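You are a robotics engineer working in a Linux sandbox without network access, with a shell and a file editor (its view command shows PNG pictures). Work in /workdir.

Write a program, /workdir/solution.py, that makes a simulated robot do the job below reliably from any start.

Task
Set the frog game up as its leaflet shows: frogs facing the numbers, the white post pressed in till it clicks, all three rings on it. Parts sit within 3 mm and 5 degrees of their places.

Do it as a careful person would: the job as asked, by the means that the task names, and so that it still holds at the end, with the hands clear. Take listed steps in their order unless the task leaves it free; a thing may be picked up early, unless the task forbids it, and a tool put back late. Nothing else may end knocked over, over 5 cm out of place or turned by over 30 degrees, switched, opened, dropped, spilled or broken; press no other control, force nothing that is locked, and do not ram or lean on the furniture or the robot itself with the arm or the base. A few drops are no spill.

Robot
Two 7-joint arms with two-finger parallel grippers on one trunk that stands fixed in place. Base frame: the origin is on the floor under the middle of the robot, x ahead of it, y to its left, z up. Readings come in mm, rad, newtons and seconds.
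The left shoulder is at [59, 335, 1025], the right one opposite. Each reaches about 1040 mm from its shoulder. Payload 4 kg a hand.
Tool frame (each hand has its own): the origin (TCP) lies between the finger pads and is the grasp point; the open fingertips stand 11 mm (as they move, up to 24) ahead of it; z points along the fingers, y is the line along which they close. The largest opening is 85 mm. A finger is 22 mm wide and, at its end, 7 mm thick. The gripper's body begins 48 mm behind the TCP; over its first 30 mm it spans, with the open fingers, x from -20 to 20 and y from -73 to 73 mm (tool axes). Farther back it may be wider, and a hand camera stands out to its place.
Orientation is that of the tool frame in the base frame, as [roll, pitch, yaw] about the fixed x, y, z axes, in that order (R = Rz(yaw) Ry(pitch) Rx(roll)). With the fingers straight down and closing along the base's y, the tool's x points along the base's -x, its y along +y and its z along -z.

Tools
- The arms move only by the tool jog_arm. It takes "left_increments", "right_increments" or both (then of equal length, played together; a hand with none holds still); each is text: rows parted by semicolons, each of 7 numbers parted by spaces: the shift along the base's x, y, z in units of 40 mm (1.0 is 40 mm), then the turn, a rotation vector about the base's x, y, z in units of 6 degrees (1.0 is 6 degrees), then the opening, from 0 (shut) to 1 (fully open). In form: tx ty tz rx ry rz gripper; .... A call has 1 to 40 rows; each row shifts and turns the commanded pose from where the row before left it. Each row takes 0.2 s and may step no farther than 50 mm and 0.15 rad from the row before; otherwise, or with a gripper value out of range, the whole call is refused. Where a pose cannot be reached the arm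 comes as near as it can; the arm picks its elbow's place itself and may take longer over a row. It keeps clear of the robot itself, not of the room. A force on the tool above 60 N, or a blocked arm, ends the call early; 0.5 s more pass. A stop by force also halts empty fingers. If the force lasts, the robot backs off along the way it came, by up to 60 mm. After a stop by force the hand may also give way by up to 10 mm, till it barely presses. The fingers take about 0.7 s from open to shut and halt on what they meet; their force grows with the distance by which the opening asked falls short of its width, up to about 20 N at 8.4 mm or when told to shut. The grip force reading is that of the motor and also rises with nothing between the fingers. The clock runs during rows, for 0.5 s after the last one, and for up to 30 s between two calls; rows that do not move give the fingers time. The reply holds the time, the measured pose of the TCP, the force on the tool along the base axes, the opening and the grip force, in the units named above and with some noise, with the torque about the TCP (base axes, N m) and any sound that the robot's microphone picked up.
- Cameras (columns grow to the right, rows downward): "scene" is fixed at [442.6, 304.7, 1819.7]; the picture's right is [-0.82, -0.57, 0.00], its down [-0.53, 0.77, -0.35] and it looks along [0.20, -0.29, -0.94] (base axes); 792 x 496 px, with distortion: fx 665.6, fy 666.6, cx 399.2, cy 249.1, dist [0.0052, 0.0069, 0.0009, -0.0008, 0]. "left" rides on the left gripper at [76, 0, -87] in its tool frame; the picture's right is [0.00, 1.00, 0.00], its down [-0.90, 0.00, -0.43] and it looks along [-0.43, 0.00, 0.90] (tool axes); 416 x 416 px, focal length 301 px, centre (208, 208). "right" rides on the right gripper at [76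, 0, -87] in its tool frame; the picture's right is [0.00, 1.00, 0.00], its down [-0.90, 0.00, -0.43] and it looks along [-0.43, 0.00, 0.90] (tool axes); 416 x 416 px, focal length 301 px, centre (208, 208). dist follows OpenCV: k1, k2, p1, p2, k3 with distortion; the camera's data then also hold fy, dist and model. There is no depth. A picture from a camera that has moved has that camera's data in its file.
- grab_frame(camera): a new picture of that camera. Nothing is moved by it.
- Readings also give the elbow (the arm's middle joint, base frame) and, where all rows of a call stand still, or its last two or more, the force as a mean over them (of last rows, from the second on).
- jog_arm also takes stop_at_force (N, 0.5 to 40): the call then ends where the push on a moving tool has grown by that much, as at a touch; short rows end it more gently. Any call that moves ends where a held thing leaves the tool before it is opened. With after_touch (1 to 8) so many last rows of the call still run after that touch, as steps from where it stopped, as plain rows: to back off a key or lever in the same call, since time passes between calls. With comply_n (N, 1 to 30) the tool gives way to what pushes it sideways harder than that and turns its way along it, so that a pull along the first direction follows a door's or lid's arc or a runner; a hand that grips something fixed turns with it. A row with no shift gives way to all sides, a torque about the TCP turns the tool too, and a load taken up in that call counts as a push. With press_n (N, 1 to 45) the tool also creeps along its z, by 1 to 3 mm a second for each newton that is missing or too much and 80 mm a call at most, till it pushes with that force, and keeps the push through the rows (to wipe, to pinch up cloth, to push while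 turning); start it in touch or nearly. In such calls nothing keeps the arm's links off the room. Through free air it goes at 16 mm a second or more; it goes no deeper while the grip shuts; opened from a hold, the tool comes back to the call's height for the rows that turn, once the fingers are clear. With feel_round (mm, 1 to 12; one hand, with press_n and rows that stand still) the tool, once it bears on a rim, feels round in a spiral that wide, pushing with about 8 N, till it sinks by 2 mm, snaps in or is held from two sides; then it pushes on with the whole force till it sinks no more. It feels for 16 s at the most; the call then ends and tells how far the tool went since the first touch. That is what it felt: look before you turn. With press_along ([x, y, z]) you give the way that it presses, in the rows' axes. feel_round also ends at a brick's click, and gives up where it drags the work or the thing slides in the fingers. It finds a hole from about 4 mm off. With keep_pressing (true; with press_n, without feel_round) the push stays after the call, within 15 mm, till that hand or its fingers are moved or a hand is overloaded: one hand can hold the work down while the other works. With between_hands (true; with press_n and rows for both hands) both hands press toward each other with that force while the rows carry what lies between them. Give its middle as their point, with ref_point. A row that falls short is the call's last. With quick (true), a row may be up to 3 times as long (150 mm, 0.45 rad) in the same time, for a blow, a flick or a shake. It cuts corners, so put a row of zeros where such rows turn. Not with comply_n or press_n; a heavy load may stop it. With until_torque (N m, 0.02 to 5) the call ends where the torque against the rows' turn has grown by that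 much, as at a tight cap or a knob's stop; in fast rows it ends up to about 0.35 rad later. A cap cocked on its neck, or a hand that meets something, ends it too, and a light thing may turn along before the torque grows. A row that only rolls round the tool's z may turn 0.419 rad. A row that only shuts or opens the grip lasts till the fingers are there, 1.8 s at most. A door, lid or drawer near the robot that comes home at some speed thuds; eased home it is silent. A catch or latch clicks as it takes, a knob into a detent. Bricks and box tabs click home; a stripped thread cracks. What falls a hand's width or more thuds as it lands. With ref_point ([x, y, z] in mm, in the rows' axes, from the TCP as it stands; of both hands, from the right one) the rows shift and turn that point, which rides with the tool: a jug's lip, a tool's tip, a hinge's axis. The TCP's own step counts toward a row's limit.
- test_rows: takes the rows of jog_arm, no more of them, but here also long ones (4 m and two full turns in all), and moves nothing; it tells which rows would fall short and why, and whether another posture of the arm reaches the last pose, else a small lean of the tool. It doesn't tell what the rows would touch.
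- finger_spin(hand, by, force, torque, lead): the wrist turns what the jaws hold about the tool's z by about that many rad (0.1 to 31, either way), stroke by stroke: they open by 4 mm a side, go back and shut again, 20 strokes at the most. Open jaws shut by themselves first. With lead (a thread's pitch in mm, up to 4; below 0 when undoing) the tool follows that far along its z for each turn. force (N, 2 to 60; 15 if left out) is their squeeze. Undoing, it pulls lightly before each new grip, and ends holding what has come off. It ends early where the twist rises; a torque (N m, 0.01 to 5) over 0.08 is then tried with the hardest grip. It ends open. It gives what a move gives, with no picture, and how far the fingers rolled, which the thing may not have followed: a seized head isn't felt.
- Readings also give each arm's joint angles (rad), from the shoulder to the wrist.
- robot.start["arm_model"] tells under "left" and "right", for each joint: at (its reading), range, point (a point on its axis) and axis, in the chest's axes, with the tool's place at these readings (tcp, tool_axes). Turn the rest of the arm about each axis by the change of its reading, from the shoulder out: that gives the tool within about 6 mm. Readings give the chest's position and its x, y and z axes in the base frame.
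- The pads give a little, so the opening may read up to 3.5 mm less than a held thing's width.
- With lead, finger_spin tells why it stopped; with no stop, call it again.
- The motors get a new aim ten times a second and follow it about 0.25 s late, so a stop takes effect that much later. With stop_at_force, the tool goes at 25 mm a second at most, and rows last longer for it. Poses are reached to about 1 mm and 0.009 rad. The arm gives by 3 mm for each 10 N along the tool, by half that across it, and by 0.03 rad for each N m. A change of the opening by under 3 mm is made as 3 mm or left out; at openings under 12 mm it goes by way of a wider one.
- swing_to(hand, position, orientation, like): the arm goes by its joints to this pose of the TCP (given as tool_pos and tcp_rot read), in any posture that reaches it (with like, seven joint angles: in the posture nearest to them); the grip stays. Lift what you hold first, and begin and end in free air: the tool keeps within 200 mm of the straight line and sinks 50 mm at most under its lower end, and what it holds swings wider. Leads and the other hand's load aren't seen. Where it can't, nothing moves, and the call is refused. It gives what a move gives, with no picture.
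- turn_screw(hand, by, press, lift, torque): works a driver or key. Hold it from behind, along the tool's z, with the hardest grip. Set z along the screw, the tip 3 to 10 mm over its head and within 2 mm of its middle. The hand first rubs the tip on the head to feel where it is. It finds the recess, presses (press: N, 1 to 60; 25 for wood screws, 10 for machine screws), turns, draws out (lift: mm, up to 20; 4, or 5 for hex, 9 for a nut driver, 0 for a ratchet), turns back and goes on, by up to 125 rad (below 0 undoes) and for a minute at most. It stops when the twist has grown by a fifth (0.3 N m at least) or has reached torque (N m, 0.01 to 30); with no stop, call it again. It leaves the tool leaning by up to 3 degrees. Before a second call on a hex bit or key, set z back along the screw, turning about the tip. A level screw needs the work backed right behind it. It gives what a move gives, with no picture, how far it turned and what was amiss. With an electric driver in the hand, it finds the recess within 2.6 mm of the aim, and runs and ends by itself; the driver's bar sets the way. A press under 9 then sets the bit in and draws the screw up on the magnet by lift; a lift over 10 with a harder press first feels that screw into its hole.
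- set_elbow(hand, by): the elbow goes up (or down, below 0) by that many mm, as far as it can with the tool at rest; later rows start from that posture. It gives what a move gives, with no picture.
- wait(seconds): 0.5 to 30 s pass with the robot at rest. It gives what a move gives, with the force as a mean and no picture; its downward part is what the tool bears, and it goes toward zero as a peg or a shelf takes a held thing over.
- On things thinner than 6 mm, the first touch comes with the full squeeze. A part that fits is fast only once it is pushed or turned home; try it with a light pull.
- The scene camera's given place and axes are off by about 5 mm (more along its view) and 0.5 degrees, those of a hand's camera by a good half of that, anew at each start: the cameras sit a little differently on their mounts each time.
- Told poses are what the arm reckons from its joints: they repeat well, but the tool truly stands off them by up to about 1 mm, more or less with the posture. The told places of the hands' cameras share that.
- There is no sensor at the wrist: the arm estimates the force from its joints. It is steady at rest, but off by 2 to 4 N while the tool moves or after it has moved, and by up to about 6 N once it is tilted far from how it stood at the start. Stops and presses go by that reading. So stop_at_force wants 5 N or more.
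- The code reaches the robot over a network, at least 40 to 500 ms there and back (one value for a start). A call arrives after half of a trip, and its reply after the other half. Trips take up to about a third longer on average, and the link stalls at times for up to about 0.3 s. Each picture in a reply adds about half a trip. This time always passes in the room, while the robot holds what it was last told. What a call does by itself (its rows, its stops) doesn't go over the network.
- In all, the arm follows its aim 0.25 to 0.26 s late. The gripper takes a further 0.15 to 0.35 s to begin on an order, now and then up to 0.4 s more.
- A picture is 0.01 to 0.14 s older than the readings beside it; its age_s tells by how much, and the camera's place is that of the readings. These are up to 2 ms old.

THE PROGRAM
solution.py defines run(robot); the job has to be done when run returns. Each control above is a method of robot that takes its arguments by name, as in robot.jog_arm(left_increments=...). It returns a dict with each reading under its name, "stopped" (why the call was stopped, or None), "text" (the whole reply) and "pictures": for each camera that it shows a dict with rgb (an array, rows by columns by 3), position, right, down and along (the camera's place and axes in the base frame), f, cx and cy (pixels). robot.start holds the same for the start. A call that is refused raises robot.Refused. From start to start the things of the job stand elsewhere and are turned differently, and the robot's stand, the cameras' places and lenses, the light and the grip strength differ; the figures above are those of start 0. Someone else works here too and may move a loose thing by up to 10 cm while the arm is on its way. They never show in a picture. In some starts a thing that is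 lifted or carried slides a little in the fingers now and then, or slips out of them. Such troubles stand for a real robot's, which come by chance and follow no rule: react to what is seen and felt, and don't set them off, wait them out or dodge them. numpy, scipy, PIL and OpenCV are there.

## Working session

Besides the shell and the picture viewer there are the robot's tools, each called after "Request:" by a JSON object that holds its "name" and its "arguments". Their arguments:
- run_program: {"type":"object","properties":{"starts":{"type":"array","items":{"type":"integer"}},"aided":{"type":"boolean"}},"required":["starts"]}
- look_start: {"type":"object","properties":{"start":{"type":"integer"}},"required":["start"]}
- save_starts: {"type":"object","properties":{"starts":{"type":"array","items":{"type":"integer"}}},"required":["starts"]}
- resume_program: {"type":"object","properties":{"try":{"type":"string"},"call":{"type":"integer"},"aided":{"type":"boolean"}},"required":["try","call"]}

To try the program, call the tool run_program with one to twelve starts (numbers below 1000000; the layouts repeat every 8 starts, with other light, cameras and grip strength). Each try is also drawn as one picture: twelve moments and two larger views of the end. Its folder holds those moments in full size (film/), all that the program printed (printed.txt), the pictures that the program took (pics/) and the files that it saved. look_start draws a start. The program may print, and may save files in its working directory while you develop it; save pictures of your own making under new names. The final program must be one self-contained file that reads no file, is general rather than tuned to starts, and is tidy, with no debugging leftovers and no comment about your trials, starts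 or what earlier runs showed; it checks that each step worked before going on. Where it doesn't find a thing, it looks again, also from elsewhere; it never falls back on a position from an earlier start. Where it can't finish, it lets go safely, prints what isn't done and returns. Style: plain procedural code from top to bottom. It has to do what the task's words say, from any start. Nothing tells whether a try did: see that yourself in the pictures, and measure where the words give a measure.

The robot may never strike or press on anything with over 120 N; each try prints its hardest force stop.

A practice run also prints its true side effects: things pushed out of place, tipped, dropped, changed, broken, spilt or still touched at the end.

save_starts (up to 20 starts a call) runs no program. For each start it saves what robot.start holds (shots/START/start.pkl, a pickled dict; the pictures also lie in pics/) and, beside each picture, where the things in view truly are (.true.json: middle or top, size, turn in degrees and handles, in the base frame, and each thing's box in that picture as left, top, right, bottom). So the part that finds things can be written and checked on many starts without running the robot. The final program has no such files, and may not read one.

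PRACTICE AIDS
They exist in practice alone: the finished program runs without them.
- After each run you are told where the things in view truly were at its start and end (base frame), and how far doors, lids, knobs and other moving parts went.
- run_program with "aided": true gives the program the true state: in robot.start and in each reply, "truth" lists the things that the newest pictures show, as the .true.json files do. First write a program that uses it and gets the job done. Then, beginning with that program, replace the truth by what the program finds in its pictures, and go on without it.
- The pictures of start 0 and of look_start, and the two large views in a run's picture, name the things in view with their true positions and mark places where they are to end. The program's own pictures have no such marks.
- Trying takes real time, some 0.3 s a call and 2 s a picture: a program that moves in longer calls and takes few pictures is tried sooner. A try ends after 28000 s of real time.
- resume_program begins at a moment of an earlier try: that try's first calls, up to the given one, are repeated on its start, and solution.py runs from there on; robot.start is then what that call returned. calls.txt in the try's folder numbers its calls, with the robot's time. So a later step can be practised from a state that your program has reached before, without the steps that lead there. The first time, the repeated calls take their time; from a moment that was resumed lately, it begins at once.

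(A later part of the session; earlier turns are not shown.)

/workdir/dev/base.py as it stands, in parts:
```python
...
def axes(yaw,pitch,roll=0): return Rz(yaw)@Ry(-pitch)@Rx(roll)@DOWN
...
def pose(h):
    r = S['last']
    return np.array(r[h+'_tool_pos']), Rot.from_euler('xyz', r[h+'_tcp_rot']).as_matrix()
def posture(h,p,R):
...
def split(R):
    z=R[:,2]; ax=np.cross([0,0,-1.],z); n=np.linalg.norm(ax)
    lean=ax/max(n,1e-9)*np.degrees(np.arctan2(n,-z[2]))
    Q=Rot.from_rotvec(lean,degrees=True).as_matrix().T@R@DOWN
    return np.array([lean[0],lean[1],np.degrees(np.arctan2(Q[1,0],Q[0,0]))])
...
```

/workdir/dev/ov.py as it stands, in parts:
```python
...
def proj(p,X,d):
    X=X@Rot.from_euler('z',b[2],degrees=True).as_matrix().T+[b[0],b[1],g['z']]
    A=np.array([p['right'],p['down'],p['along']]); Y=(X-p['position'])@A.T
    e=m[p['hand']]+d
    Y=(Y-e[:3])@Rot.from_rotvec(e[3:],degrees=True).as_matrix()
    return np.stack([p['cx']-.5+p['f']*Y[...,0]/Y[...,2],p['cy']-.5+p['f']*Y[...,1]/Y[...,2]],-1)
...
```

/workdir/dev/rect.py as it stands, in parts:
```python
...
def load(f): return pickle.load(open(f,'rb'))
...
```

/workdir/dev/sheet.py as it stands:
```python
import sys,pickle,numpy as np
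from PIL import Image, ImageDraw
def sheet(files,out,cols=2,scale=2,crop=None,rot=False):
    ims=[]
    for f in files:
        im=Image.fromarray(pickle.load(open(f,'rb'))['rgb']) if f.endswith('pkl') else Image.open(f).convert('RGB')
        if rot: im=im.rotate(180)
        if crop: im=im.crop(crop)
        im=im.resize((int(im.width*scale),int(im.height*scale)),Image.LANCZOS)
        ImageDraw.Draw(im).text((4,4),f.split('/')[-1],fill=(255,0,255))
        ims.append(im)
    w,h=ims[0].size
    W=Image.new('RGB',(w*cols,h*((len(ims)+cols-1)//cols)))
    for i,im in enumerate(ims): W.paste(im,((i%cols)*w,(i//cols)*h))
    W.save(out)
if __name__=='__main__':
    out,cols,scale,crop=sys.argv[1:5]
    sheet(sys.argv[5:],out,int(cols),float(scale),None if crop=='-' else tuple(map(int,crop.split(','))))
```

Request:
{"name": "run_program", "arguments": {"starts": [0]}}

```text
start 0: the program ran to its end; ended at 350 s after 170 calls; force stops 0; side effects: none; picture: runs/007_start0/film.png
truly, at the start (base frame, mm): frog game box middle [739.0, -10.0, 786.0], turned -85.0 degrees; red back board middle [719.0, -281.0, 804.0], turned -86.0 degrees; blue side board middle [666.0, -265.0, 791.0], turned -86.0 degrees; brass bridge middle [539.0, -161.0, 761.0], turned -116.0 degrees; blue side board middle [614.0, -269.0, 791.0], turned -86.0 degrees; brass bridge middle [673.0, -435.0, 761.0], turned -55.0 degrees; big brass frog middle [755.0, 268.0, 772.0], turned -59.0 degrees; small brass frog middle [746.0, 349.0, 763.0], turned -65.0 degrees; small brass frog middle [744.0, 158.0, 763.0], turned -100.0 degrees; paddle spinner middle [553.0, 141.0, 755.0], turned -110.0 degrees; throwing ring middle [686.0, 356.0, 744.0], turned -78.0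 degrees; throwing ring middle [659.0, 258.0, 744.0], turned -94.0 degrees; throwing ring middle [589.0, 54.0, 744.0], turned -71.0 degrees; white ring post middle [633.0, -367.0, 775.0], turned -86.0 degrees; board holder middle [667.0, -285.0, 750.0], turned -86.0 degrees
truly, at the end (base frame, mm): frog game box middle [739.0, -10.0, 786.0], turned -85.0 degrees; red back board middle [718.0, -281.0, 804.0], turned -87.0 degrees; blue side board middle [665.0, -264.0, 791.0], turned -86.0 degrees; brass bridge middle [540.0, -161.0, 761.0], turned -116.0 degrees; blue side board middle [612.0, -265.0, 791.0], turned -87.0 degrees; brass bridge middle [673.0, -435.0, 761.0], turned -55.0 degrees; big brass frog middle [755.0, 268.0, 772.0], turned -59.0 degrees; small brass frog middle [746.0, 349.0, 763.0], turned -65.0 degrees; small brass frog middle [744.0, 158.0, 763.0], turned -100.0 degrees; paddle spinner middle [553.0, 141.0, 755.0], turned -110.0 degrees; throwing ring middle [686.0, 356.0, 744.0], turned -78.0 degrees; throwing ring middle [658.0, 258.0, 744.0], turned -96.0 degrees; throwing ring middle [589.0, 54.0, 744.0], turned -71.0 degrees; white ring post middle [655.0, -364.0, 765.0], turned -88.0 degrees; frog game leaflet middle [989.0, 200.0, 873.0], turned -90.0 degrees; board holder middle [666.0, -284.0, 750.0], turned -87.0 degrees
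  9.5] [ 0.6 -0.4  0.2] stopped in row 4 (right hand): the force on the tool changed by as muc pred [582.  56.  -5.] j67 [58. -7.] F [-0.8, 0.4, 1.0] w 32.0
r grip 0 w 10.0 19.6 F [-0.7, 0.7, 1.5] [ 634.9 -366.8  815.9] 
r F [-0.8, 0.7, 0.7] T [-0.04, -0.13, -0.04] w 10.0
r [ 633. -367.  812.] err [3.6 0.2 8.7] [-0.1 -0.8  0.5]  pred [583.  57.  -5.] j67 [58. -7.] F [2.9, 1.2, 14.2] w 10.0
r [ 633. -367.  807.] err [2.  0.3 4.1] [ 0.1 -0.2  0.1]  pred [582.  56.  -5.] j67 [57. -7.] F [2.7, 0.9, 18.6] w 9.5
r press 6 {} moved [-2.2  0.   0.2] z 811.3 F [2.5, 0.5, 5.9] dt 1.9 []
r grip 0.3058823529411765 w 25.2 0.0 F [0.0, -1.9, 1.2] [ 632.7 -367.1  811.9] 
r [ 633. -367.  916.] err [-3.4  0.  -4.3] [ 0.1  0.6 -0.3]  pred [609.  70.  -3.] j67 [71. -5.] F [1.8, 0.9, -0.3] w 26.0
r F [-0.1, 1.0, 0.2] T [-0.14, 0.04, 0.02] w 38.1
r [ 539. -161.  788.] err [-0.5  0.  -0.2] [-0.1  0.3 -0.3]  pred [516.  45.  29.] j67 [50. 17.] F [0.4, -0.3, 0.9] w 38.1
r grip 0 w 15.6 20.0 F [0.6, -0.2, 1.2] [ 538.7 -161.1  788.1] 
r F [0.0, 0.2, -1.2] T [-0.05, 0.15, -0.15] w 15.6
r press 6 {} moved [ 0.4 -0.1 -1.4] z 788.0 F [-1.1, 0.6, 5.8] dt 1.9 []
r grip 0.3764705882352941 w 32.5 0.1 F [0.0, 1.3, 0.2] [ 539.7 -161.   788.1] 
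r [ 539. -161.  898.] err [-0.2 -0.2 -2.8] [-0.  -0.1  0.2]  pred [542.  60.  32.] j67 [63. 23.] F [-0.8, 0.4, -0.6] w 32.5
l F [0.5, 0.3, -0.4] T [-0.03, -0.01, 0.05] w 78.4
l [553. 141. 770.] err [-0.5 -0.5  0.4] [ 0.1  0.1 -0.1]  pred [ 401.   13. -100.] j67 [-3. 13.] F [2.8, 1.4, 0.7] w 78.4
l grip 0 w 55.9 19.8 F [2.7, 1.5, 1.2] [552.8 140.5 770.4] 
l F [-0.4, 1.1, -1.8] T [-0.18, -0.2, -0.07] w 55.9
skip spin1 512 27 -170
l press 6 {} moved [-0.1 -0.1 -0.1] z 772.4 F [0.2, 0.2, 6.4] dt 1.9 []
l grip 0.8470588235294118 w 72.1 0.0 F [1.7, -0.2, 0.4] [552.9 140.6 772.5] 
l [553. 141. 880.] err [-0.7  0.3 -1.9] [ 0.4  0.1 -0.1]  pred [422.  21. -41.] j67 [16. 12.] F [1.5, 2.0, -1.6] w 72.1
l F [0.2, 0.3, -1.3] T [-0.03, -0.01, -0.06] w 50.0
l [659. 258. 768.] err [ 0.9  0.2 -0.7] [ 0.1  0.  -0.2]  pred [476.  18. -71.] j67 [8. 9.] F [1.5, 0.9, -0.1] w 50.0
l grip 0 w 28.7 20.1 F [1.6, 1.2, 0.2] [659.7 258.2 768. ] 
l F [1.8, -0.7, -2.3] T [0.1, 0.06, 0.05] w 28.7
skip ring1 512 27 -170
l press 6 {} moved [ 0.3  0.  -1.2] z 767.9 F [0.9, -1.2, 4.5] dt 1.9 []
l grip 0.5176470588235295 w 44.4 0.1 F [2.2, -0.6, 0.0] [659.7 257.9 768. ] 
l [659. 258. 878.] err [-0.9 -0.1 -3.2] [ 0.1  0.  -0.2]  pred [494.  29. -43.] j67 [23.  6.] F [1.3, 1.6, -1.5] w 44.4
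```

```bash
cd /workdir; R=runs/007_start0; head -32 $R/printed.txt | cut -c1-220; python3 dev/sheet.py v/a.png 4 1 - $R/red*.pkl $R/blue*.pkl;  python3 dev/sheet.py v/b.png 6 1.5 118,120,298,300 $R/post*.pkl $R/bridge*.pkl $R/spin*.pkl $R/ring*.pkl
```

```text
r F [1.7, 1.2, 0.5] T [-0.21, 0.29, 0.0] w 30.4
r [ 719. -281.  850.] err [-0.4 -0.1 -1. ] [0.3 0.3 0.2]  pred [676.  75.  90.] j67 [78. 80.] F [2.7, 1.3, 1.9] w 30.4
r grip 0 w 8.0 19.3 F [2.9, 1.4, 2.0] [ 718.8 -281.1  849.2] 
r F [0.6, -0.9, -1.0] T [0.15, 0.09, -0.03] w 8.0
r press 6 {} moved [ 0.9 -0.3 -1.4] z 849.3 F [0.7, 0.5, 5.8] dt 1.9 []
r grip 0.2823529411764706 w 24.5 0.0 F [1.0, 1.2, 1.6] [ 719.9 -281.   849.3] 
r [ 719. -281.  960.] err [-0.5  0.4 -2.3] [-0.1  0.2 -0.1]  pred [706.  91.  89.] j67 [93. 82.] F [1.8, 0.5, 1.2] w 24.5
r F [-0.3, 0.3, -0.1] T [-0.24, -0.07, -0.12] w 30.4
r [ 614. -269.  809.] err [ 0.3 -0.7 -0.4] [ 0.2 -0.3 -0.2]  pred [ 584.   67. -129.] j67 [  60. -118.] F [0.0, -1.1, -0.7] w 30.4
r grip 0 w 8.0 19.2 F [-0.1, -0.9, -0.5] [ 614.3 -269.6  808.8] 
r F [-1.3, 0.1, -2.3] T [-0.15, -0.22, -0.06] w 8.0
r press 6 {} moved [ 0.2  0.5 -1.2] z 808.7 F [-2.5, 0.8, 6.1] dt 1.8 []
r grip 0.2823529411764706 w 24.0 0.0 F [-1.2, 0.7, 0.7] [ 614.1 -268.7  808.8] 
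r [ 614. -269.  919.] err [-0.3 -0.2 -2.7] [ 0.1 -0.2 -0. ]  pred [ 606.   79. -122.] j67 [  73. -113.] F [-0.9, 1.1, -2.7] w 24.0
r F [-0.3, 0.2, 0.0] T [-0.1, -0.06, 0.01] w 32.0
r [ 633. -367.  806.] err [ 2.  -0.1  9.5] [ 0.6 -0.4  0.2] stopped in row 4 (right hand): the force on the tool changed by as muc pred [582.  56.  -5.] j67 [58. -7.] F [-0.8, 0.4, 1.0] w 32.0
r grip 0 w 10.0 19.6 F [-0.7, 0.7, 1.5] [ 634.9 -366.8  815.9] 
r F [-0.8, 0.7, 0.7] T [-0.04, -0.13, -0.04] w 10.0
r [ 633. -367.  812.] err [3.6 0.2 8.7] [-0.1 -0.8  0.5]  pred [583.  57.  -5.] j67 [58. -7.] F [2.9, 1.2, 14.2] w 10.0
r [ 633. -367.  807.] err [2.  0.3 4.1] [ 0.1 -0.2  0.1]  pred [582.  56.  -5.] j67 [57. -7.] F [2.7, 0.9, 18.6] w 9.5
r press 6 {} moved [-2.2  0.   0.2] z 811.3 F [2.5, 0.5, 5.9] dt 1.9 []
r grip 0.3058823529411765 w 25.2 0.0 F [0.0, -1.9, 1.2] [ 632.7 -367.1  811.9] 
r [ 633. -367.  916.] err [-3.4  0.  -4.3] [ 0.1  0.6 -0.3]  pred [609.  70.  -3.] j67 [71. -5.] F [1.8, 0.9, -0.3] w 26.0
r F [-0.1, 1.0, 0.2] T [-0.14, 0.04, 0.02] w 38.1
r [ 539. -161.  788.] err [-0.5  0.  -0.2] [-0.1  0.3 -0.3]  pred [516.  45.  29.] j67 [50. 17.] F [0.4, -0.3, 0.9] w 38.1
r grip 0 w 15.6 20.0 F [0.6, -0.2, 1.2] [ 538.7 -161.1  788.1] 
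r F [0.0, 0.2, -1.2] T [-0.05, 0.15, -0.15] w 15.6
r press 6 {} moved [ 0.4 -0.1 -1.4] z 788.0 F [-1.1, 0.6, 5.8] dt 1.9 []
r grip 0.3764705882352941 w 32.5 0.1 F [0.0, 1.3, 0.2] [ 539.7 -161.   788.1] 
r [ 539. -161.  898.] err [-0.2 -0.2 -2.8] [-0.  -0.1  0.2]  pred [542.  60.  32.] j67 [63. 23.] F [-0.8, 0.4, -0.6] w 32.5
l F [0.5, 0.3, -0.4] T [-0.03, -0.01, 0.05] w 78.4
l [553. 141. 770.] err [-0.5 -0.5  0.4] [ 0.1  0.1 -0.1]  pred [ 401.   13. -100.] j67 [-3. 13.] F [2.8, 1.4, 0.7] w 78.4
```

View /workdir/v/a.png

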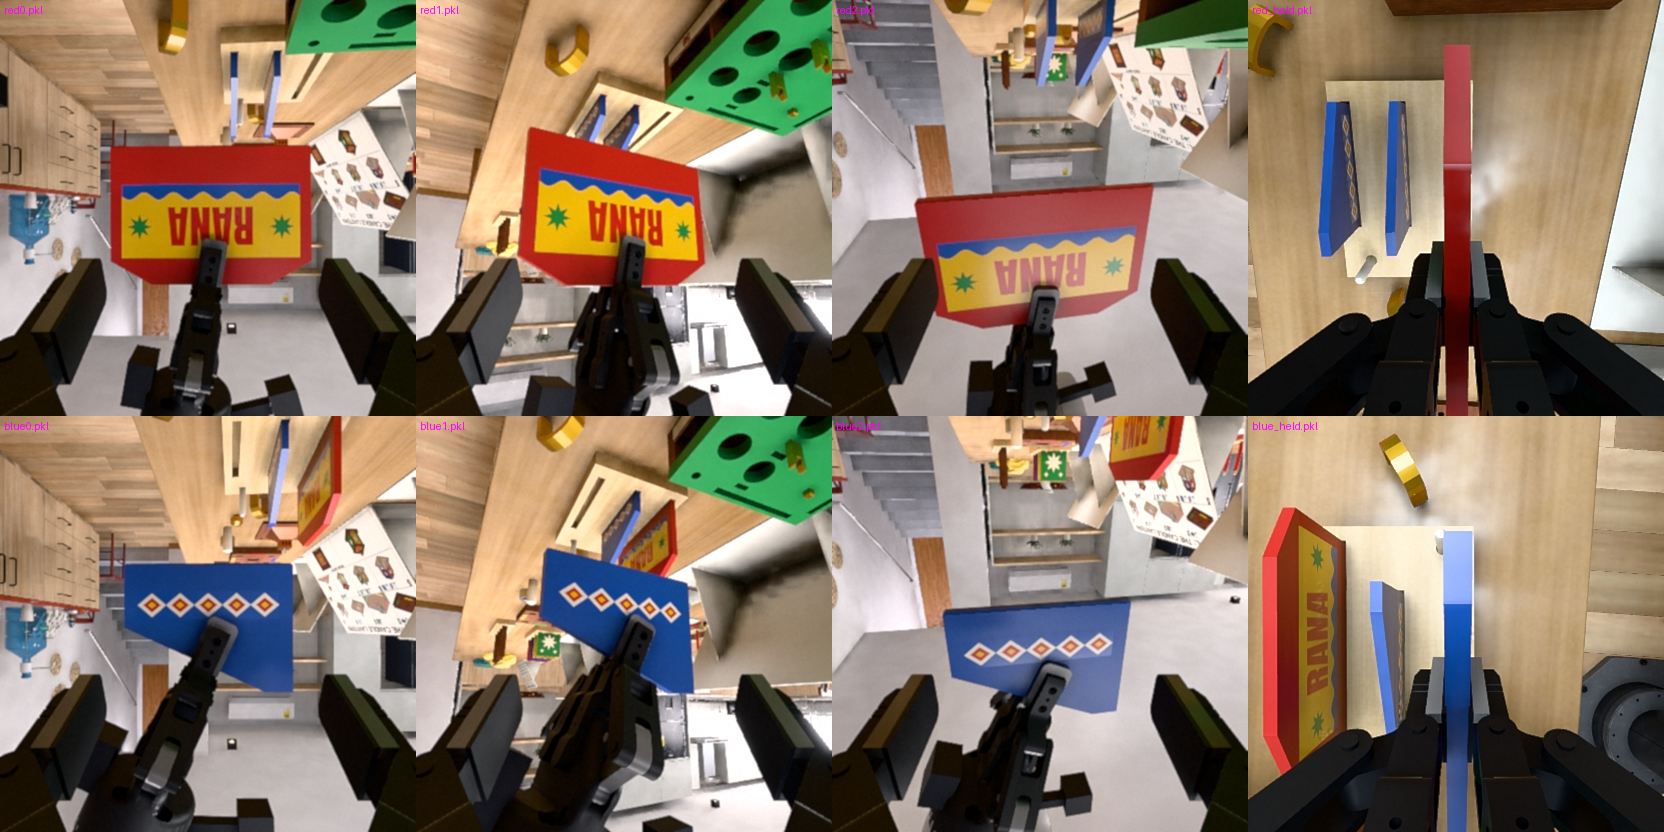

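View /workdir/v/b.png

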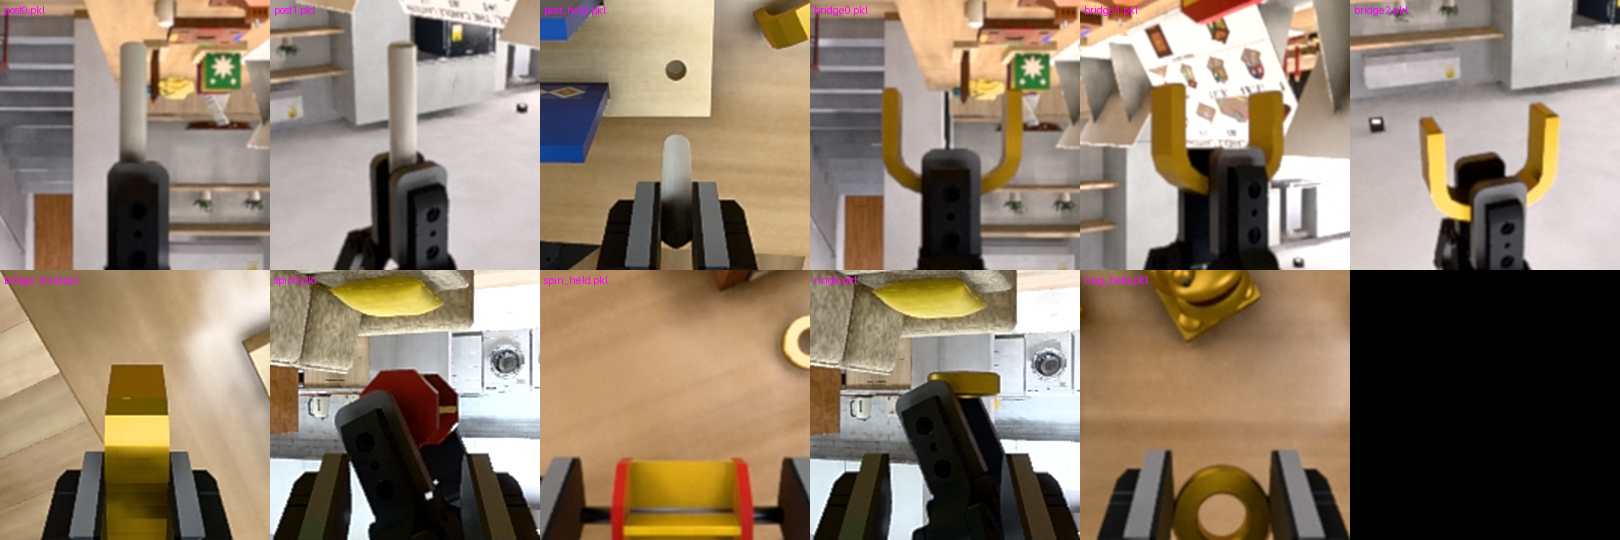

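```bash
cd /workdir; cat > dev/col.py <<'EOF'
import pickle,numpy as np,cv2,json
rows=[]
for s in (0,2,5,9,12,14):
    st=pickle.load(open(f'shots/{s}/start.pkl','rb'))
    p=st['pictures']['left']['rgb'][170:370,60:360].astype(np.float32)
    q=cv2.GaussianBlur(p,(0,0),0.6)
    R,G,B=q[...,0],q[...,1],q[...,2]
    y=(B+4)/(np.maximum(R,G)+8); h=(G+4)/(R+4)
    cm=lambda a:cv2.applyColorMap((np.clip(a,0,1)*255).astype(np.uint8),cv2.COLORMAP_TURBO)
    rows.append(np.vstack([p[...,::-1].astype(np.uint8),cm(y),cm((h-0.3)/1.0)]))
cv2.imwrite('v/a.png',np.hstack(rows))
EOF
python3 dev/col.py
```

```text
(no output)
```

View /workdir/v/a.png

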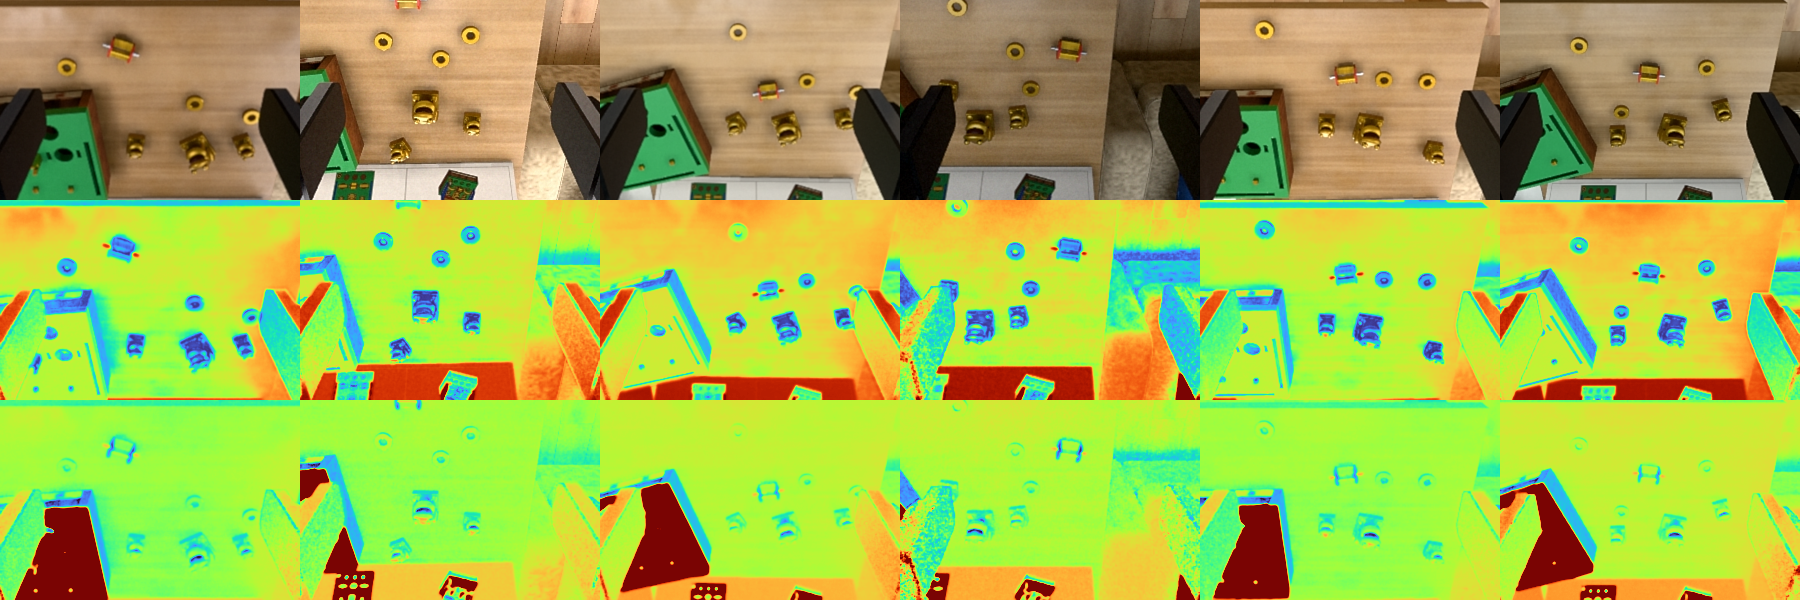

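```bash
cd /workdir; mkdir -p src; cat > src/10_geometry.py <<'EOF'
# ---------------------------------------------------------------- frames and solids


def frame(at=(0, 0, 0), yaw=0, pitch=0, roll=0):
    """A pose as a 4 x 4 matrix, from a place in mm and angles in degrees."""
    pose = np.eye(4)
    pose[:3, :3] = Rotation.from_euler("ZYX", [yaw, pitch, roll], degrees=True).as_matrix()
    pose[:3, 3] = at
    return pose


def apply(pose, points):
    return np.asarray(points) @ pose[:3, :3].T + pose[:3, 3]


def shifted(pose, by):
    """The pose moved along the base's axes."""
    return frame(by) @ pose


def raised(pose, height):
    return shifted(pose, (0, 0, height))


def nudged(pose, change):
    """The pose after a shift (mm) and a turn (degrees) in its own axes."""
    step = frame(change[:3])
    step[:3, :3] = Rotation.from_rotvec(change[3:], degrees=True).as_matrix()
    return pose @ step


def difference(first, second):
    """The shift and turn, in the first pose's axes, that lead to the second."""
    step = inv(first) @ second
    return np.r_[step[:3, 3], Rotation.from_matrix(step[:3, :3]).as_rotvec(degrees=True)]


def heading(pose):
    return np.degrees(np.arctan2(pose[1, 0], pose[0, 0]))


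def solid(points):
    """A convex body: its corners and its face planes."""
    points = np.array(points, float)
    hull = ConvexHull(points)
    return points[hull.vertices], np.unique(hull.equations.round(6), axis=0)


def placed(pose, solids):
    back = inv(pose)
    return [(apply(pose, corners), planes @ back) for corners, planes in solids]


def block(xs, ys, zs):
    return solid(list(product(xs, ys, zs)))


def plate(profile, xs):
    """A (y, z) profile drawn out along x."""
    return solid([(x, y, z) for x in xs for y, z in profile])


def circle(count, start=0.0):
    angles = np.radians(start + np.arange(count) * 360 / count)
    return np.c_[np.cos(angles), np.sin(angles)]


def turned(profile, count=24):
    """A (radius, z) profile turned about z."""
    return solid([(r * c, r * s, z) for r, z in profile for c, s in circle(count)])


def egg(centre, radii, pitch=0):
    rings = np.radians(np.arange(-75, 76, 15))
    ball = [(np.cos(a) * c, np.cos(a) * s, np.sin(a)) for a in rings for c, s in circle(20)]
    ball = np.array(ball + [(0, 0, -1), (0, 0, 1)])
    return solid(apply(frame(centre, pitch=pitch), ball * radii))
EOF
cat > dev/head.py <<'EOF'
from itertools import product

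import cv2
import numpy as np
from numpy.linalg import inv, norm
from scipy.spatial import ConvexHull
from scipy.spatial.transform import Rotation

EOF
cat > dev/shapefit.py <<'EOF'
# offline shape fitting
import sys,glob,pickle
exec(open('dev/head.py').read()); exec(open('src/10_geometry.py').read())
def load(f):
    p=pickle.load(open(f,'rb')); T=np.eye(4); T[:3,:3]=Rotation.from_matrix(np.array([p['right'],p['down'],p['along']]).T).as_matrix(); T[:3,3]=p['position']
    m={'left':[-1.877,0.056,2.706,0.2135,0.031,-0.068],'right':[-0.881,-1.17,-0.162,0.074,0.111,-0.0135]}[p['hand']]
    p['cam']=nudged(T,np.array(m)); p['im']=cv2.GaussianBlur(p['rgb'].astype(np.float32),(0,0),0.6); p['name']=f.split('/')[-1][:-4]
    r=p['reading']
    for h in('left','right'):
        t=np.eye(4); t[:3,:3]=Rotation.from_euler('xyz',r[h+'_tcp_rot']).as_matrix(); t[:3,3]=r[h+'_tool_pos']; p[h]=t
    return p
def proj(p,X):
    Y=apply(inv(p['cam']),X); return Y[...,:2]/Y[...,2:]*p['f']+207.5
def samples(p,clouds,T,gap=2):
    hulls=[];uvs=[];mask=np.zeros((1664,1664),np.uint8)
    for c in clouds:
        uv=proj(p,apply(T,c)); i=cv2.convexHull(uv.astype(np.float32),returnPoints=False).ravel(); hulls.append(i); uvs.append(uv)
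        cv2.fillConvexPoly(mask,np.round(uv[i]*4*16).astype(np.int32),1,shift=4)
    out=[]
    for k,(i,uv) in enumerate(zip(hulls,uvs)):
        j=np.roll(i,-1); d=uv[j]-uv[i]; L=norm(d,axis=1)+1e-9; cum=np.cumsum(L); s=np.arange(gap/2,cum[-1],gap); e=np.searchsorted(cum,s); t=1-(cum[e]-s)/L[e]
        q=uv[i[e]]+d[e]*t[:,None]; n=np.c_[d[e,1],-d[e,0]]/L[e,None]; n*=np.sign(((q-uv.mean(0))*n).sum(1))[:,None]
        ok=np.ones(len(q),bool)
        for o in(0.7,2):
            z=np.clip(np.round((q+o*n)*4).astype(int),0,1663); ok&=mask[z[:,1],z[:,0]]==0
        ok&=(q.min(1)>5)&(q.max(1)<410)
        out.append((i[e][ok],j[e][ok],t[ok],q[ok],n[ok]))
    return out
def brass(pr):
    R,G,B=pr[...,0],pr[...,1],pr[...,2]; return np.clip((0.42-(B+2)/(np.maximum(R,G)+4))/0.2,0,1)
def edges(p,q,n,reach,cls):
    s=np.arange(-reach-3,reach+3.01,0.25); z=(q[:,None]+s[None,:,None]*n[:,None]).astype(np.float32)
    pr=cv2.remap(p['im'],z[...,0],z[...,1],cv2.INTER_LINEAR,borderMode=cv2.BORDER_REPLICATE)
    g=norm(pr[:,10:-14]-pr[:,14:-10],axis=-1); c=cls(pr); sm=s[12:-12]
    sc=np.sqrt(g)*(0.1+c[:,4:-20])*(1.1-c[:,22:-2])*np.exp(-(sm/reach)**2)
    pk=(g>=np.roll(g,1,1))&(g>=np.roll(g,-1,1)); pk[:,[0,-1]]=False
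    i=(sc*pk).argmax(1); r=np.arange(len(i)); ii=np.clip(i[:,None]+np.arange(-3,4),0,g.shape[1]-1)
    w=g[r[:,None],ii]; w=np.maximum(w-0.6*g[r,i][:,None],0)+1e-9
    return (sm[ii]*w).sum(1)/w.sum(1),(sc*pk)[r,i]
def fit(views,build,x,sig,cls,reaches=(6,4,3,2,2,1.5,1.5),skip=None,thr=1.0):
    x=np.array(x,float); x0=x.copy(); sig=np.array(sig,float)
    for reach in reaches:
        clouds,T=build(x); obs=[]
        for p in views:
            for k,(i,j,t,q,n) in enumerate(samples(p,clouds,T(p) if callable(T) else T)):
                if len(q)==0: continue
                off,sc=edges(p,q,n,reach,cls); ok=sc>thr
                if skip: ok&=~skip(p,q)
                obs.append((p,k,i[ok],j[ok],t[ok,None],(q+off[:,None]*n)[ok],n[ok]))
        def res(x):
            clouds,T=build(x); return np.concatenate([((proj(p,apply(T(p) if callable(T) else T,clouds[k][i]*(1-t)+clouds[k][j]*t))-q)*n).sum(1) for p,k,i,j,t,q,n in obs])
        r=res(x); J=np.stack([(res(x+1e-3*e)-r)/1e-3 for e in np.eye(len(x))],1); d=np.zeros(len(x))
        for _ in range(4):
            w=1/(1+((r+J@d)/(reach/4))**2); d=-np.linalg.solve(J.T@(J*w[:,None])+np.diag(1/sig**2),J.T@(w*r)+(x-x0)/sig**2)
        x+=d
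    print('n',len(r),'med',np.median(abs(r+J@d)).round(3)); return x
def draw(views,build,x,out,cols=4,half=70,sc=3):
    clouds,T=build(x); ims=[]
    for p in views:
        S=samples(p,clouds,T(p) if callable(T) else T); q=np.vstack([s[3] for s in S]); c=np.clip(np.round((q.min(0)+q.max(0))/2).astype(int),half,416-half)
        im=cv2.resize(p['rgb'][c[1]-half:c[1]+half,c[0]-half:c[0]+half],None,fx=sc,fy=sc,interpolation=cv2.INTER_CUBIC)
        for a in (q-c+half+.5)*sc-.5: im[int(np.clip(round(a[1]),0,im.shape[0]-1)),int(np.clip(round(a[0]),0,im.shape[1]-1))]=(0,255,255)
        cv2.putText(im,p['name'],(2,12),0,0.4,(255,0,255)); ims.append(im)
    while len(ims)%cols: ims.append(ims[0]*0)
    cv2.imwrite(out,np.vstack([np.hstack(ims[i:i+cols]) for i in range(0,len(ims),cols)])[...,::-1])
rings=np.radians(np.arange(-75,76,15)); BALL=np.array([(np.cos(a)*c,np.cos(a)*s,np.sin(a)) for a in rings for c,s in circle(20)]+[(0,0,-1),(0,0,1)])
def E(c,r,p=0): return apply(frame(c,pitch=p),BALL*np.array(r))
EOF
cat > dev/f1.py <<'EOF'
exec(open('dev/shapefit.py').read())
big=[load(f) for f in sorted(glob.glob('runs/006_start0/big[0-9].pkl'))]; small=[load(f) for f in sorted(glob.glob('runs/006_start0/small[0-9].pkl'))]
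for p in big: p['k']=0
for p in small: p['k']=1
def frog(x,k,b):
    L,W,H=b
    C=[np.array(list(product((-L,L),(-W,W),(0,H))))]
    def e(c,r,p=0): C.append(E((c[0]*k,c[1]*k,H+c[2]*k),np.array(r)*k,p))
    e((x[0],0,x[1]),x[2:5],x[5]); e((x[6],0,x[7]),x[8:11],x[11]); e((x[12],0,x[13]),x[14:17],x[17])
    for s in(-1,1):
        e((x[18],s*x[19],x[20]),x[21:24],x[24]); e((x[25],s*x[26],x[27]),[x[28]]*3); e((x[29],s*x[30],x[31]),(x[32],x[32],x[33]),x[34]); e((x[35],s*x[36],x[37]),x[38:41])
    return C
x=[4,18,23,20,16,30, -13,27,16,19,6,0, -11,42,18,19,6.5,25, 11,17,9,13,6.5,9,0, -9,11,50,5, -14,14,11,4,12,10, -18,16,2,6,5,2.5]
sig=[3]*41
for i in(5,11,17,24,34): sig[i]=10
def bb(y): return frog(y,1,y[41:44]),frame(y[44:47],y[47])
y=np.r_[x,26,23,9,560,290,740,0]
y=fit(big,bb,y,[0.01]*41+[1,1,1,5,5,.5,5],brass,(12,8,6))
for _ in range(2): y=fit(big,bb,y,sig+[1,1,1,5,5,.5,5],brass)
print(y.round(1).tolist()); draw(big,bb,y,'v/a.png',5,75,2)
def bs(z): return frog(y,z[7],z[:3]),frame(z[3:6],z[6])
z=fit(small,bs,[17,15,9,560,290,740,0,0.66],[1,1,1,5,5,.5,5,.1],brass,(10,8,6,4,3,2,2,1.5)); print(z.round(2).tolist()); draw(small,bs,z,'v/b.png',5,50,3)
cv2.imwrite('v/a.png',np.vstack([cv2.imread('v/a.png'),cv2.imread('v/b.png')])); np.save('dev/frog.npy',y)
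EOF
time python3 dev/f1.py
```

```text
n 1616 med 1.174
n 1496 med 0.273
n 1493 med 0.266
[4.1, 18.6, 24.4, 18.3, 14.3, 28.6, -15.1, 25.2, 14.6, 18.2, 5.9, -7.8, -10.5, 40.0, 15.7, 18.1, 6.6, 37.5, 10.5, 17.8, 9.9, 14.0, 5.5, 8.4, 0.6, -9.3, 10.5, 47.9, 4.9, -14.0, 14.2, 12.6, 4.1, 12.0, 4.5, -18.6, 14.1, 1.4, 7.8, 5.8, 3.4, 26.3, 22.9, 10.9, 567.4, 288.8, 740.2, 4.9]
n 1037 med 0.247
[17.0, 14.89, 11.15, 560.08, 290.16, 739.91, -0.75, 0.65]
real	0m4.683s
user	0m6.164s
sys	0m0.160s
```

View /workdir/v/a.png

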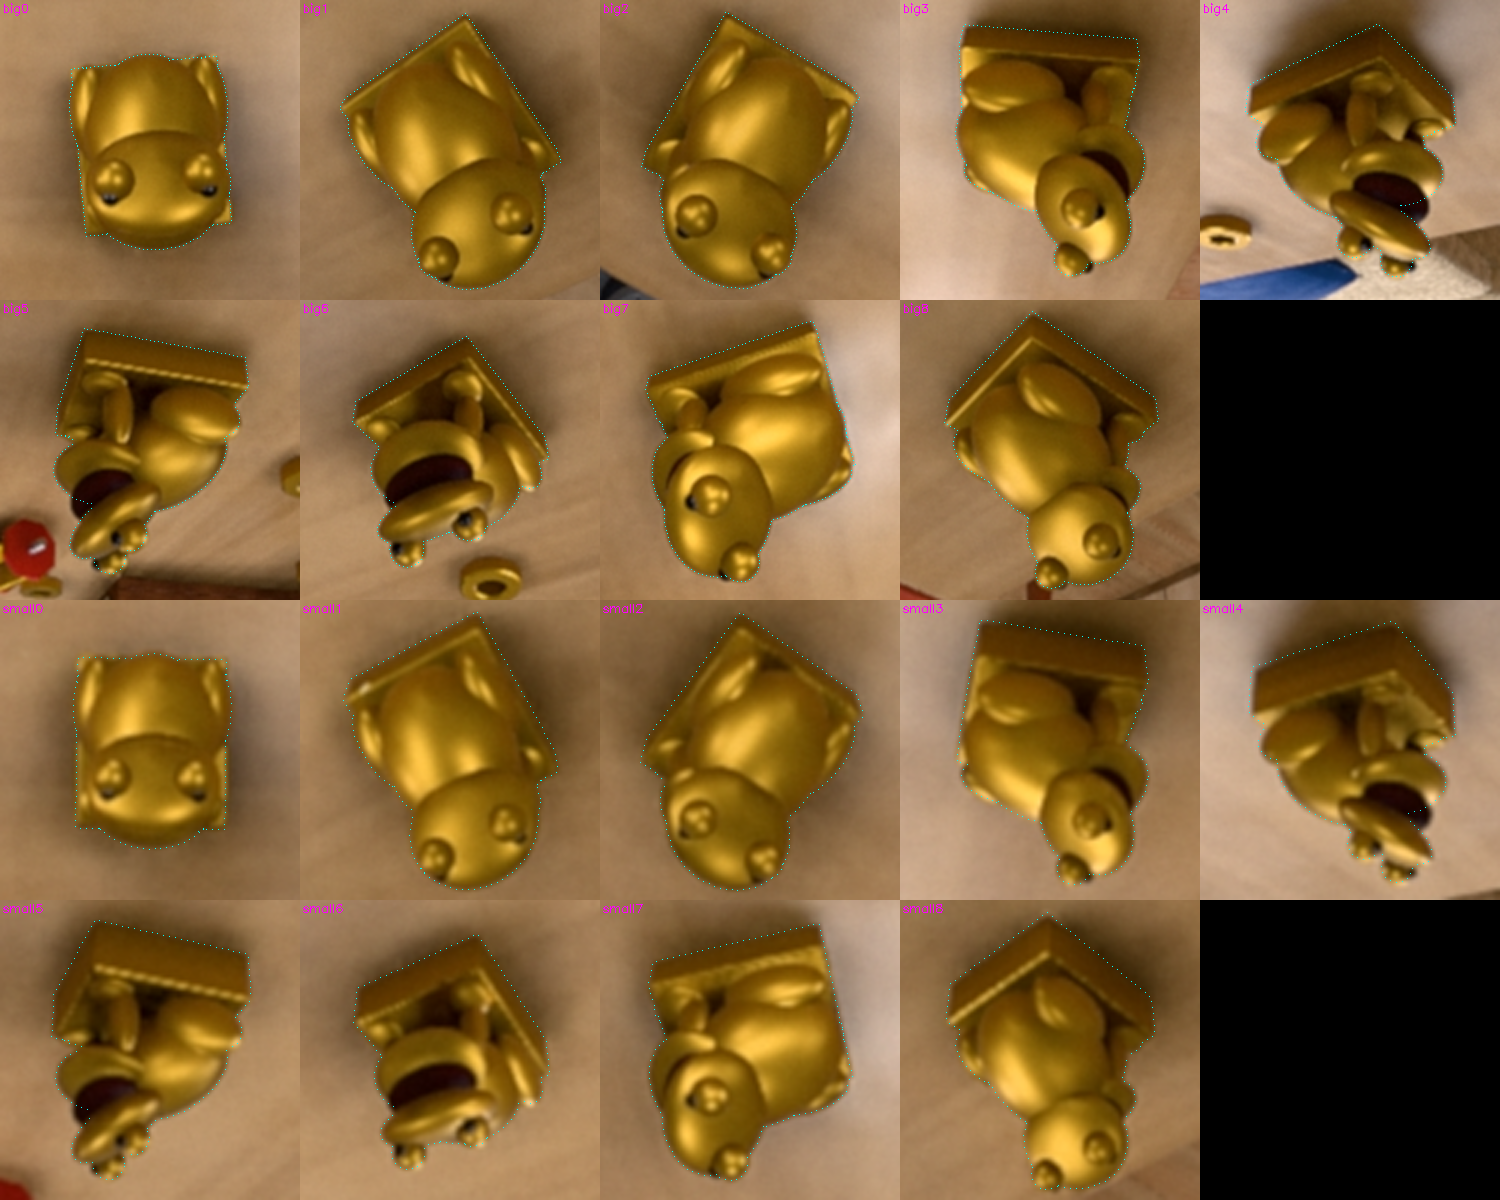

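```bash
cd /workdir; cat > dev/f2.py <<'EOF'
exec(open('dev/shapefit.py').read())
L=lambda *g:[load(f) for x in g for f in sorted(glob.glob(x))]
def old(n,h):
    f='runs/004_start0/%s.pkl'%n; p=pickle.load(open(f,'rb')); p['hand']=h; pickle.dump(p,open(f,'wb')); return load(f)
def ext(prof,xs): return np.array([(x,y,z) for x in xs for y,z in prof])
def fing(p,q): return (q[:,1]>248)&(abs(q[:,0]-208)>88)
out=[]
def show(v,b,x,half,sc): draw(v[:6],b,x,'v/t.png',6,half,sc); out.append(cv2.resize(cv2.imread('v/t.png'),(1680,280),interpolation=cv2.INTER_AREA) if half*sc!=140 else cv2.imread('v/t.png'))
# spinner
V=L('runs/006_start0/spin[0-9].pkl')
def spin(x):
    a,y0,y1,r,al,pr,pt=x[:7]; C=[]
    for s in(-1,1): C.append(np.array([(a/np.cos(np.pi/8)*c,s*y,a/np.cos(np.pi/8)*z) for c,z in circle(8,22.5) for y in(y0,y1)]))
    C.append(np.array([(r*c,y,r*z) for c,z in circle(12) for y in(-al,al)]))
    C.append(np.array(list(product((-pr,pr),(-y0,y0),(-pt,pt))))); C.append(np.array(list(product((-pt,pt),(-y0,y0),(-pr,pr)))))
    return C,frame(x[7:10],x[10])
cl=lambda pr:np.maximum(brass(pr),np.clip((pr[...,2]/(pr[...,0]+3)-0.8)/0.15,0,1))
x=fit(V,spin,[15,14,17.5,2.5,28,14,1.2,553,141,755,-20],[1]*7+[3,3,1,5],cl); print('spin',x.round(2).tolist()); show(V,spin,x,70,2)
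# bridge
V=[old('bridge_front','right'),old('bridge_top','right'),old('hold_top','right')]+L('runs/007_start0/holder[014].pkl')
def bridge(x):
    o=np.array([(x[0],0),(x[0],x[1]),(x[2],x[3]),(x[4],x[5]),(x[6],x[7]),(0,x[8])]); i=np.array([(x[9],0),(x[9],x[10]),(x[11],x[12]),(x[13],x[14]),(x[15],x[16]),(0,x[17])])
    return [ext(np.array([o[k],o[k+1],i[k+1],i[k]])*[s,1],(-x[18],x[18])) for k in range(5) for s in(-1,1)]
a=np.radians([22.5,45,67.5]); x=[26.5,23]+np.c_[26.5*np.cos(a),23+19.5*np.sin(a)].ravel().tolist()+[42.5,20.5,23]+np.c_[20.5*np.cos(a),23+13.5*np.sin(a)].ravel().tolist()+[36.5,8]
W=V+L('runs/007_start0/bridge[012].pkl')
def bb(x): return bridge(x),lambda p: frame(x[19:22],x[22]) if 'bridge'+p['name'][-1]!=p['name'] else nudged(p['right']@inv(frame([539,-161,788],-116)@np.diag([-1.,1,-1,1]))@frame([539,-161,740],-26),x[23:29])
x=fit(W,bb,x+[539,-161,740,-26]+[0]*6,[1]*19+[3,3,.5,3]+[2]*6,brass); print('bridge',x.round(2).tolist()); show(W[:2]+W[-4:],bb,x,70,2)
# boards
def held(g,pose): return inv(frame(g[0],g[1],-g[2])@np.diag([-1.,1,-1,1]))@pose
V=L('runs/007_start0/red[012].pkl','runs/007_start0/holder?.pkl'); H=held(([719,-281,850],-86,-10),frame([719,-281,745],4))
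def red(x): return [ext([(-x[0],0),(x[0],0),(x[0],x[1]),(x[2],x[3]),(-x[2],x[3]),(-x[0],x[1])],(-x[4],x[4]))],lambda p: nudged(p['right']@H,x[5:11]) if 'red' in p['name'] else frame(x[11:14],x[14])
cl=lambda pr:np.clip((0.6-pr[...,1]/(pr[...,0]+3))/0.15,0,1)
x=fit(V,red,[85,99,55,118,4]+[0]*6+[719,-281,745,4],[2]*5+[2]*6+[2,2,.3,2],cl,skip=fing); print('red',x.round(2).tolist()); show(V,red,x,140,1)
V=L('runs/007_start0/blue[012].pkl','runs/007_start0/holder?.pkl'); H=held(([614,-269,809],-266,-25),frame([614,-269,745],4))
def blue(x): return [ext([(-x[0],0),(x[0],0),(x[0],x[1]),(x[2],x[3]),(-x[0],x[3])],(-x[4],x[4]))],lambda p: nudged(p['right']@H,x[5:11]) if 'blue' in p['name'] else frame(x[11:14],x[14])
cl=lambda pr:np.clip((pr[...,2]/(pr[...,0]+3)-1.2)/0.3,0,1)
x=fit(V,blue,[60,42,-40,92,4]+[0]*6+[614,-269,745,4],[2]*5+[2]*6+[2,2,.3,2],cl,skip=fing); print('blue',x.round(2).tolist()); show(V,blue,x,140,1)
# ring
V=[old('ring','left')]
def ring(x):
    c=circle(32); return [np.array([(r*c[k%32,0],r*c[k%32,1],z) for k in(j,j+1,j+2) for r,z in((x[0]-1,0),(x[0],1),(x[0],x[2]-1),(x[0]-1,x[2]),(x[1]+1,x[2]),(x[1],x[2]-1),(x[1],1),(x[1]+1,0))]) for j in range(0,32,2)],frame(x[3:6])
x=fit(V,ring,[14,7,9,659,258,740],[1,1,.1,3,3,.1],brass); print('ring',x.round(2).tolist()); show(V,ring,x,35,4)
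cv2.imwrite('v/a.png',np.vstack(out))
EOF
time python3 dev/f2.py
```

```text
n 830 med 0.274
spin [14.65, 14.01, 17.03, 1.01, 27.75, 14.77, 1.1, 553.1, 140.47, 754.7, -19.89]
n 927 med 0.208
bridge [26.39, 24.26, 24.6, 31.23, 18.54, 36.82, 10.07, 40.49, 41.78, 20.67, 23.05, 19.44, 28.74, 14.53, 32.67, 7.83, 34.96, 35.79, 8.1, 539.2, -162.08, 740.55, -26.19, 1.03, 0.37, 0.67, 0.21, -1.39, 0.12]
n 1388 med 0.151
red [84.54, 96.98, 50.3, 116.86, 3.87, 0.66, 0.02, 1.49, -0.27, -0.09, -0.06, 719.07, -281.3, 745.94, 4.32]
n 1105 med 0.138
blue [59.74, 45.07, -40.05, 91.16, 3.96, -0.66, 1.37, 0.6, 0.04, -0.01, -0.14, 613.92, -269.25, 745.51, 4.32]
n 95 med 0.245
ring [14.3, 7.0, 9.0, 657.84, 257.79, 740.0]
real	0m3.078s
user	0m3.140s
sys	0m0.104s
```

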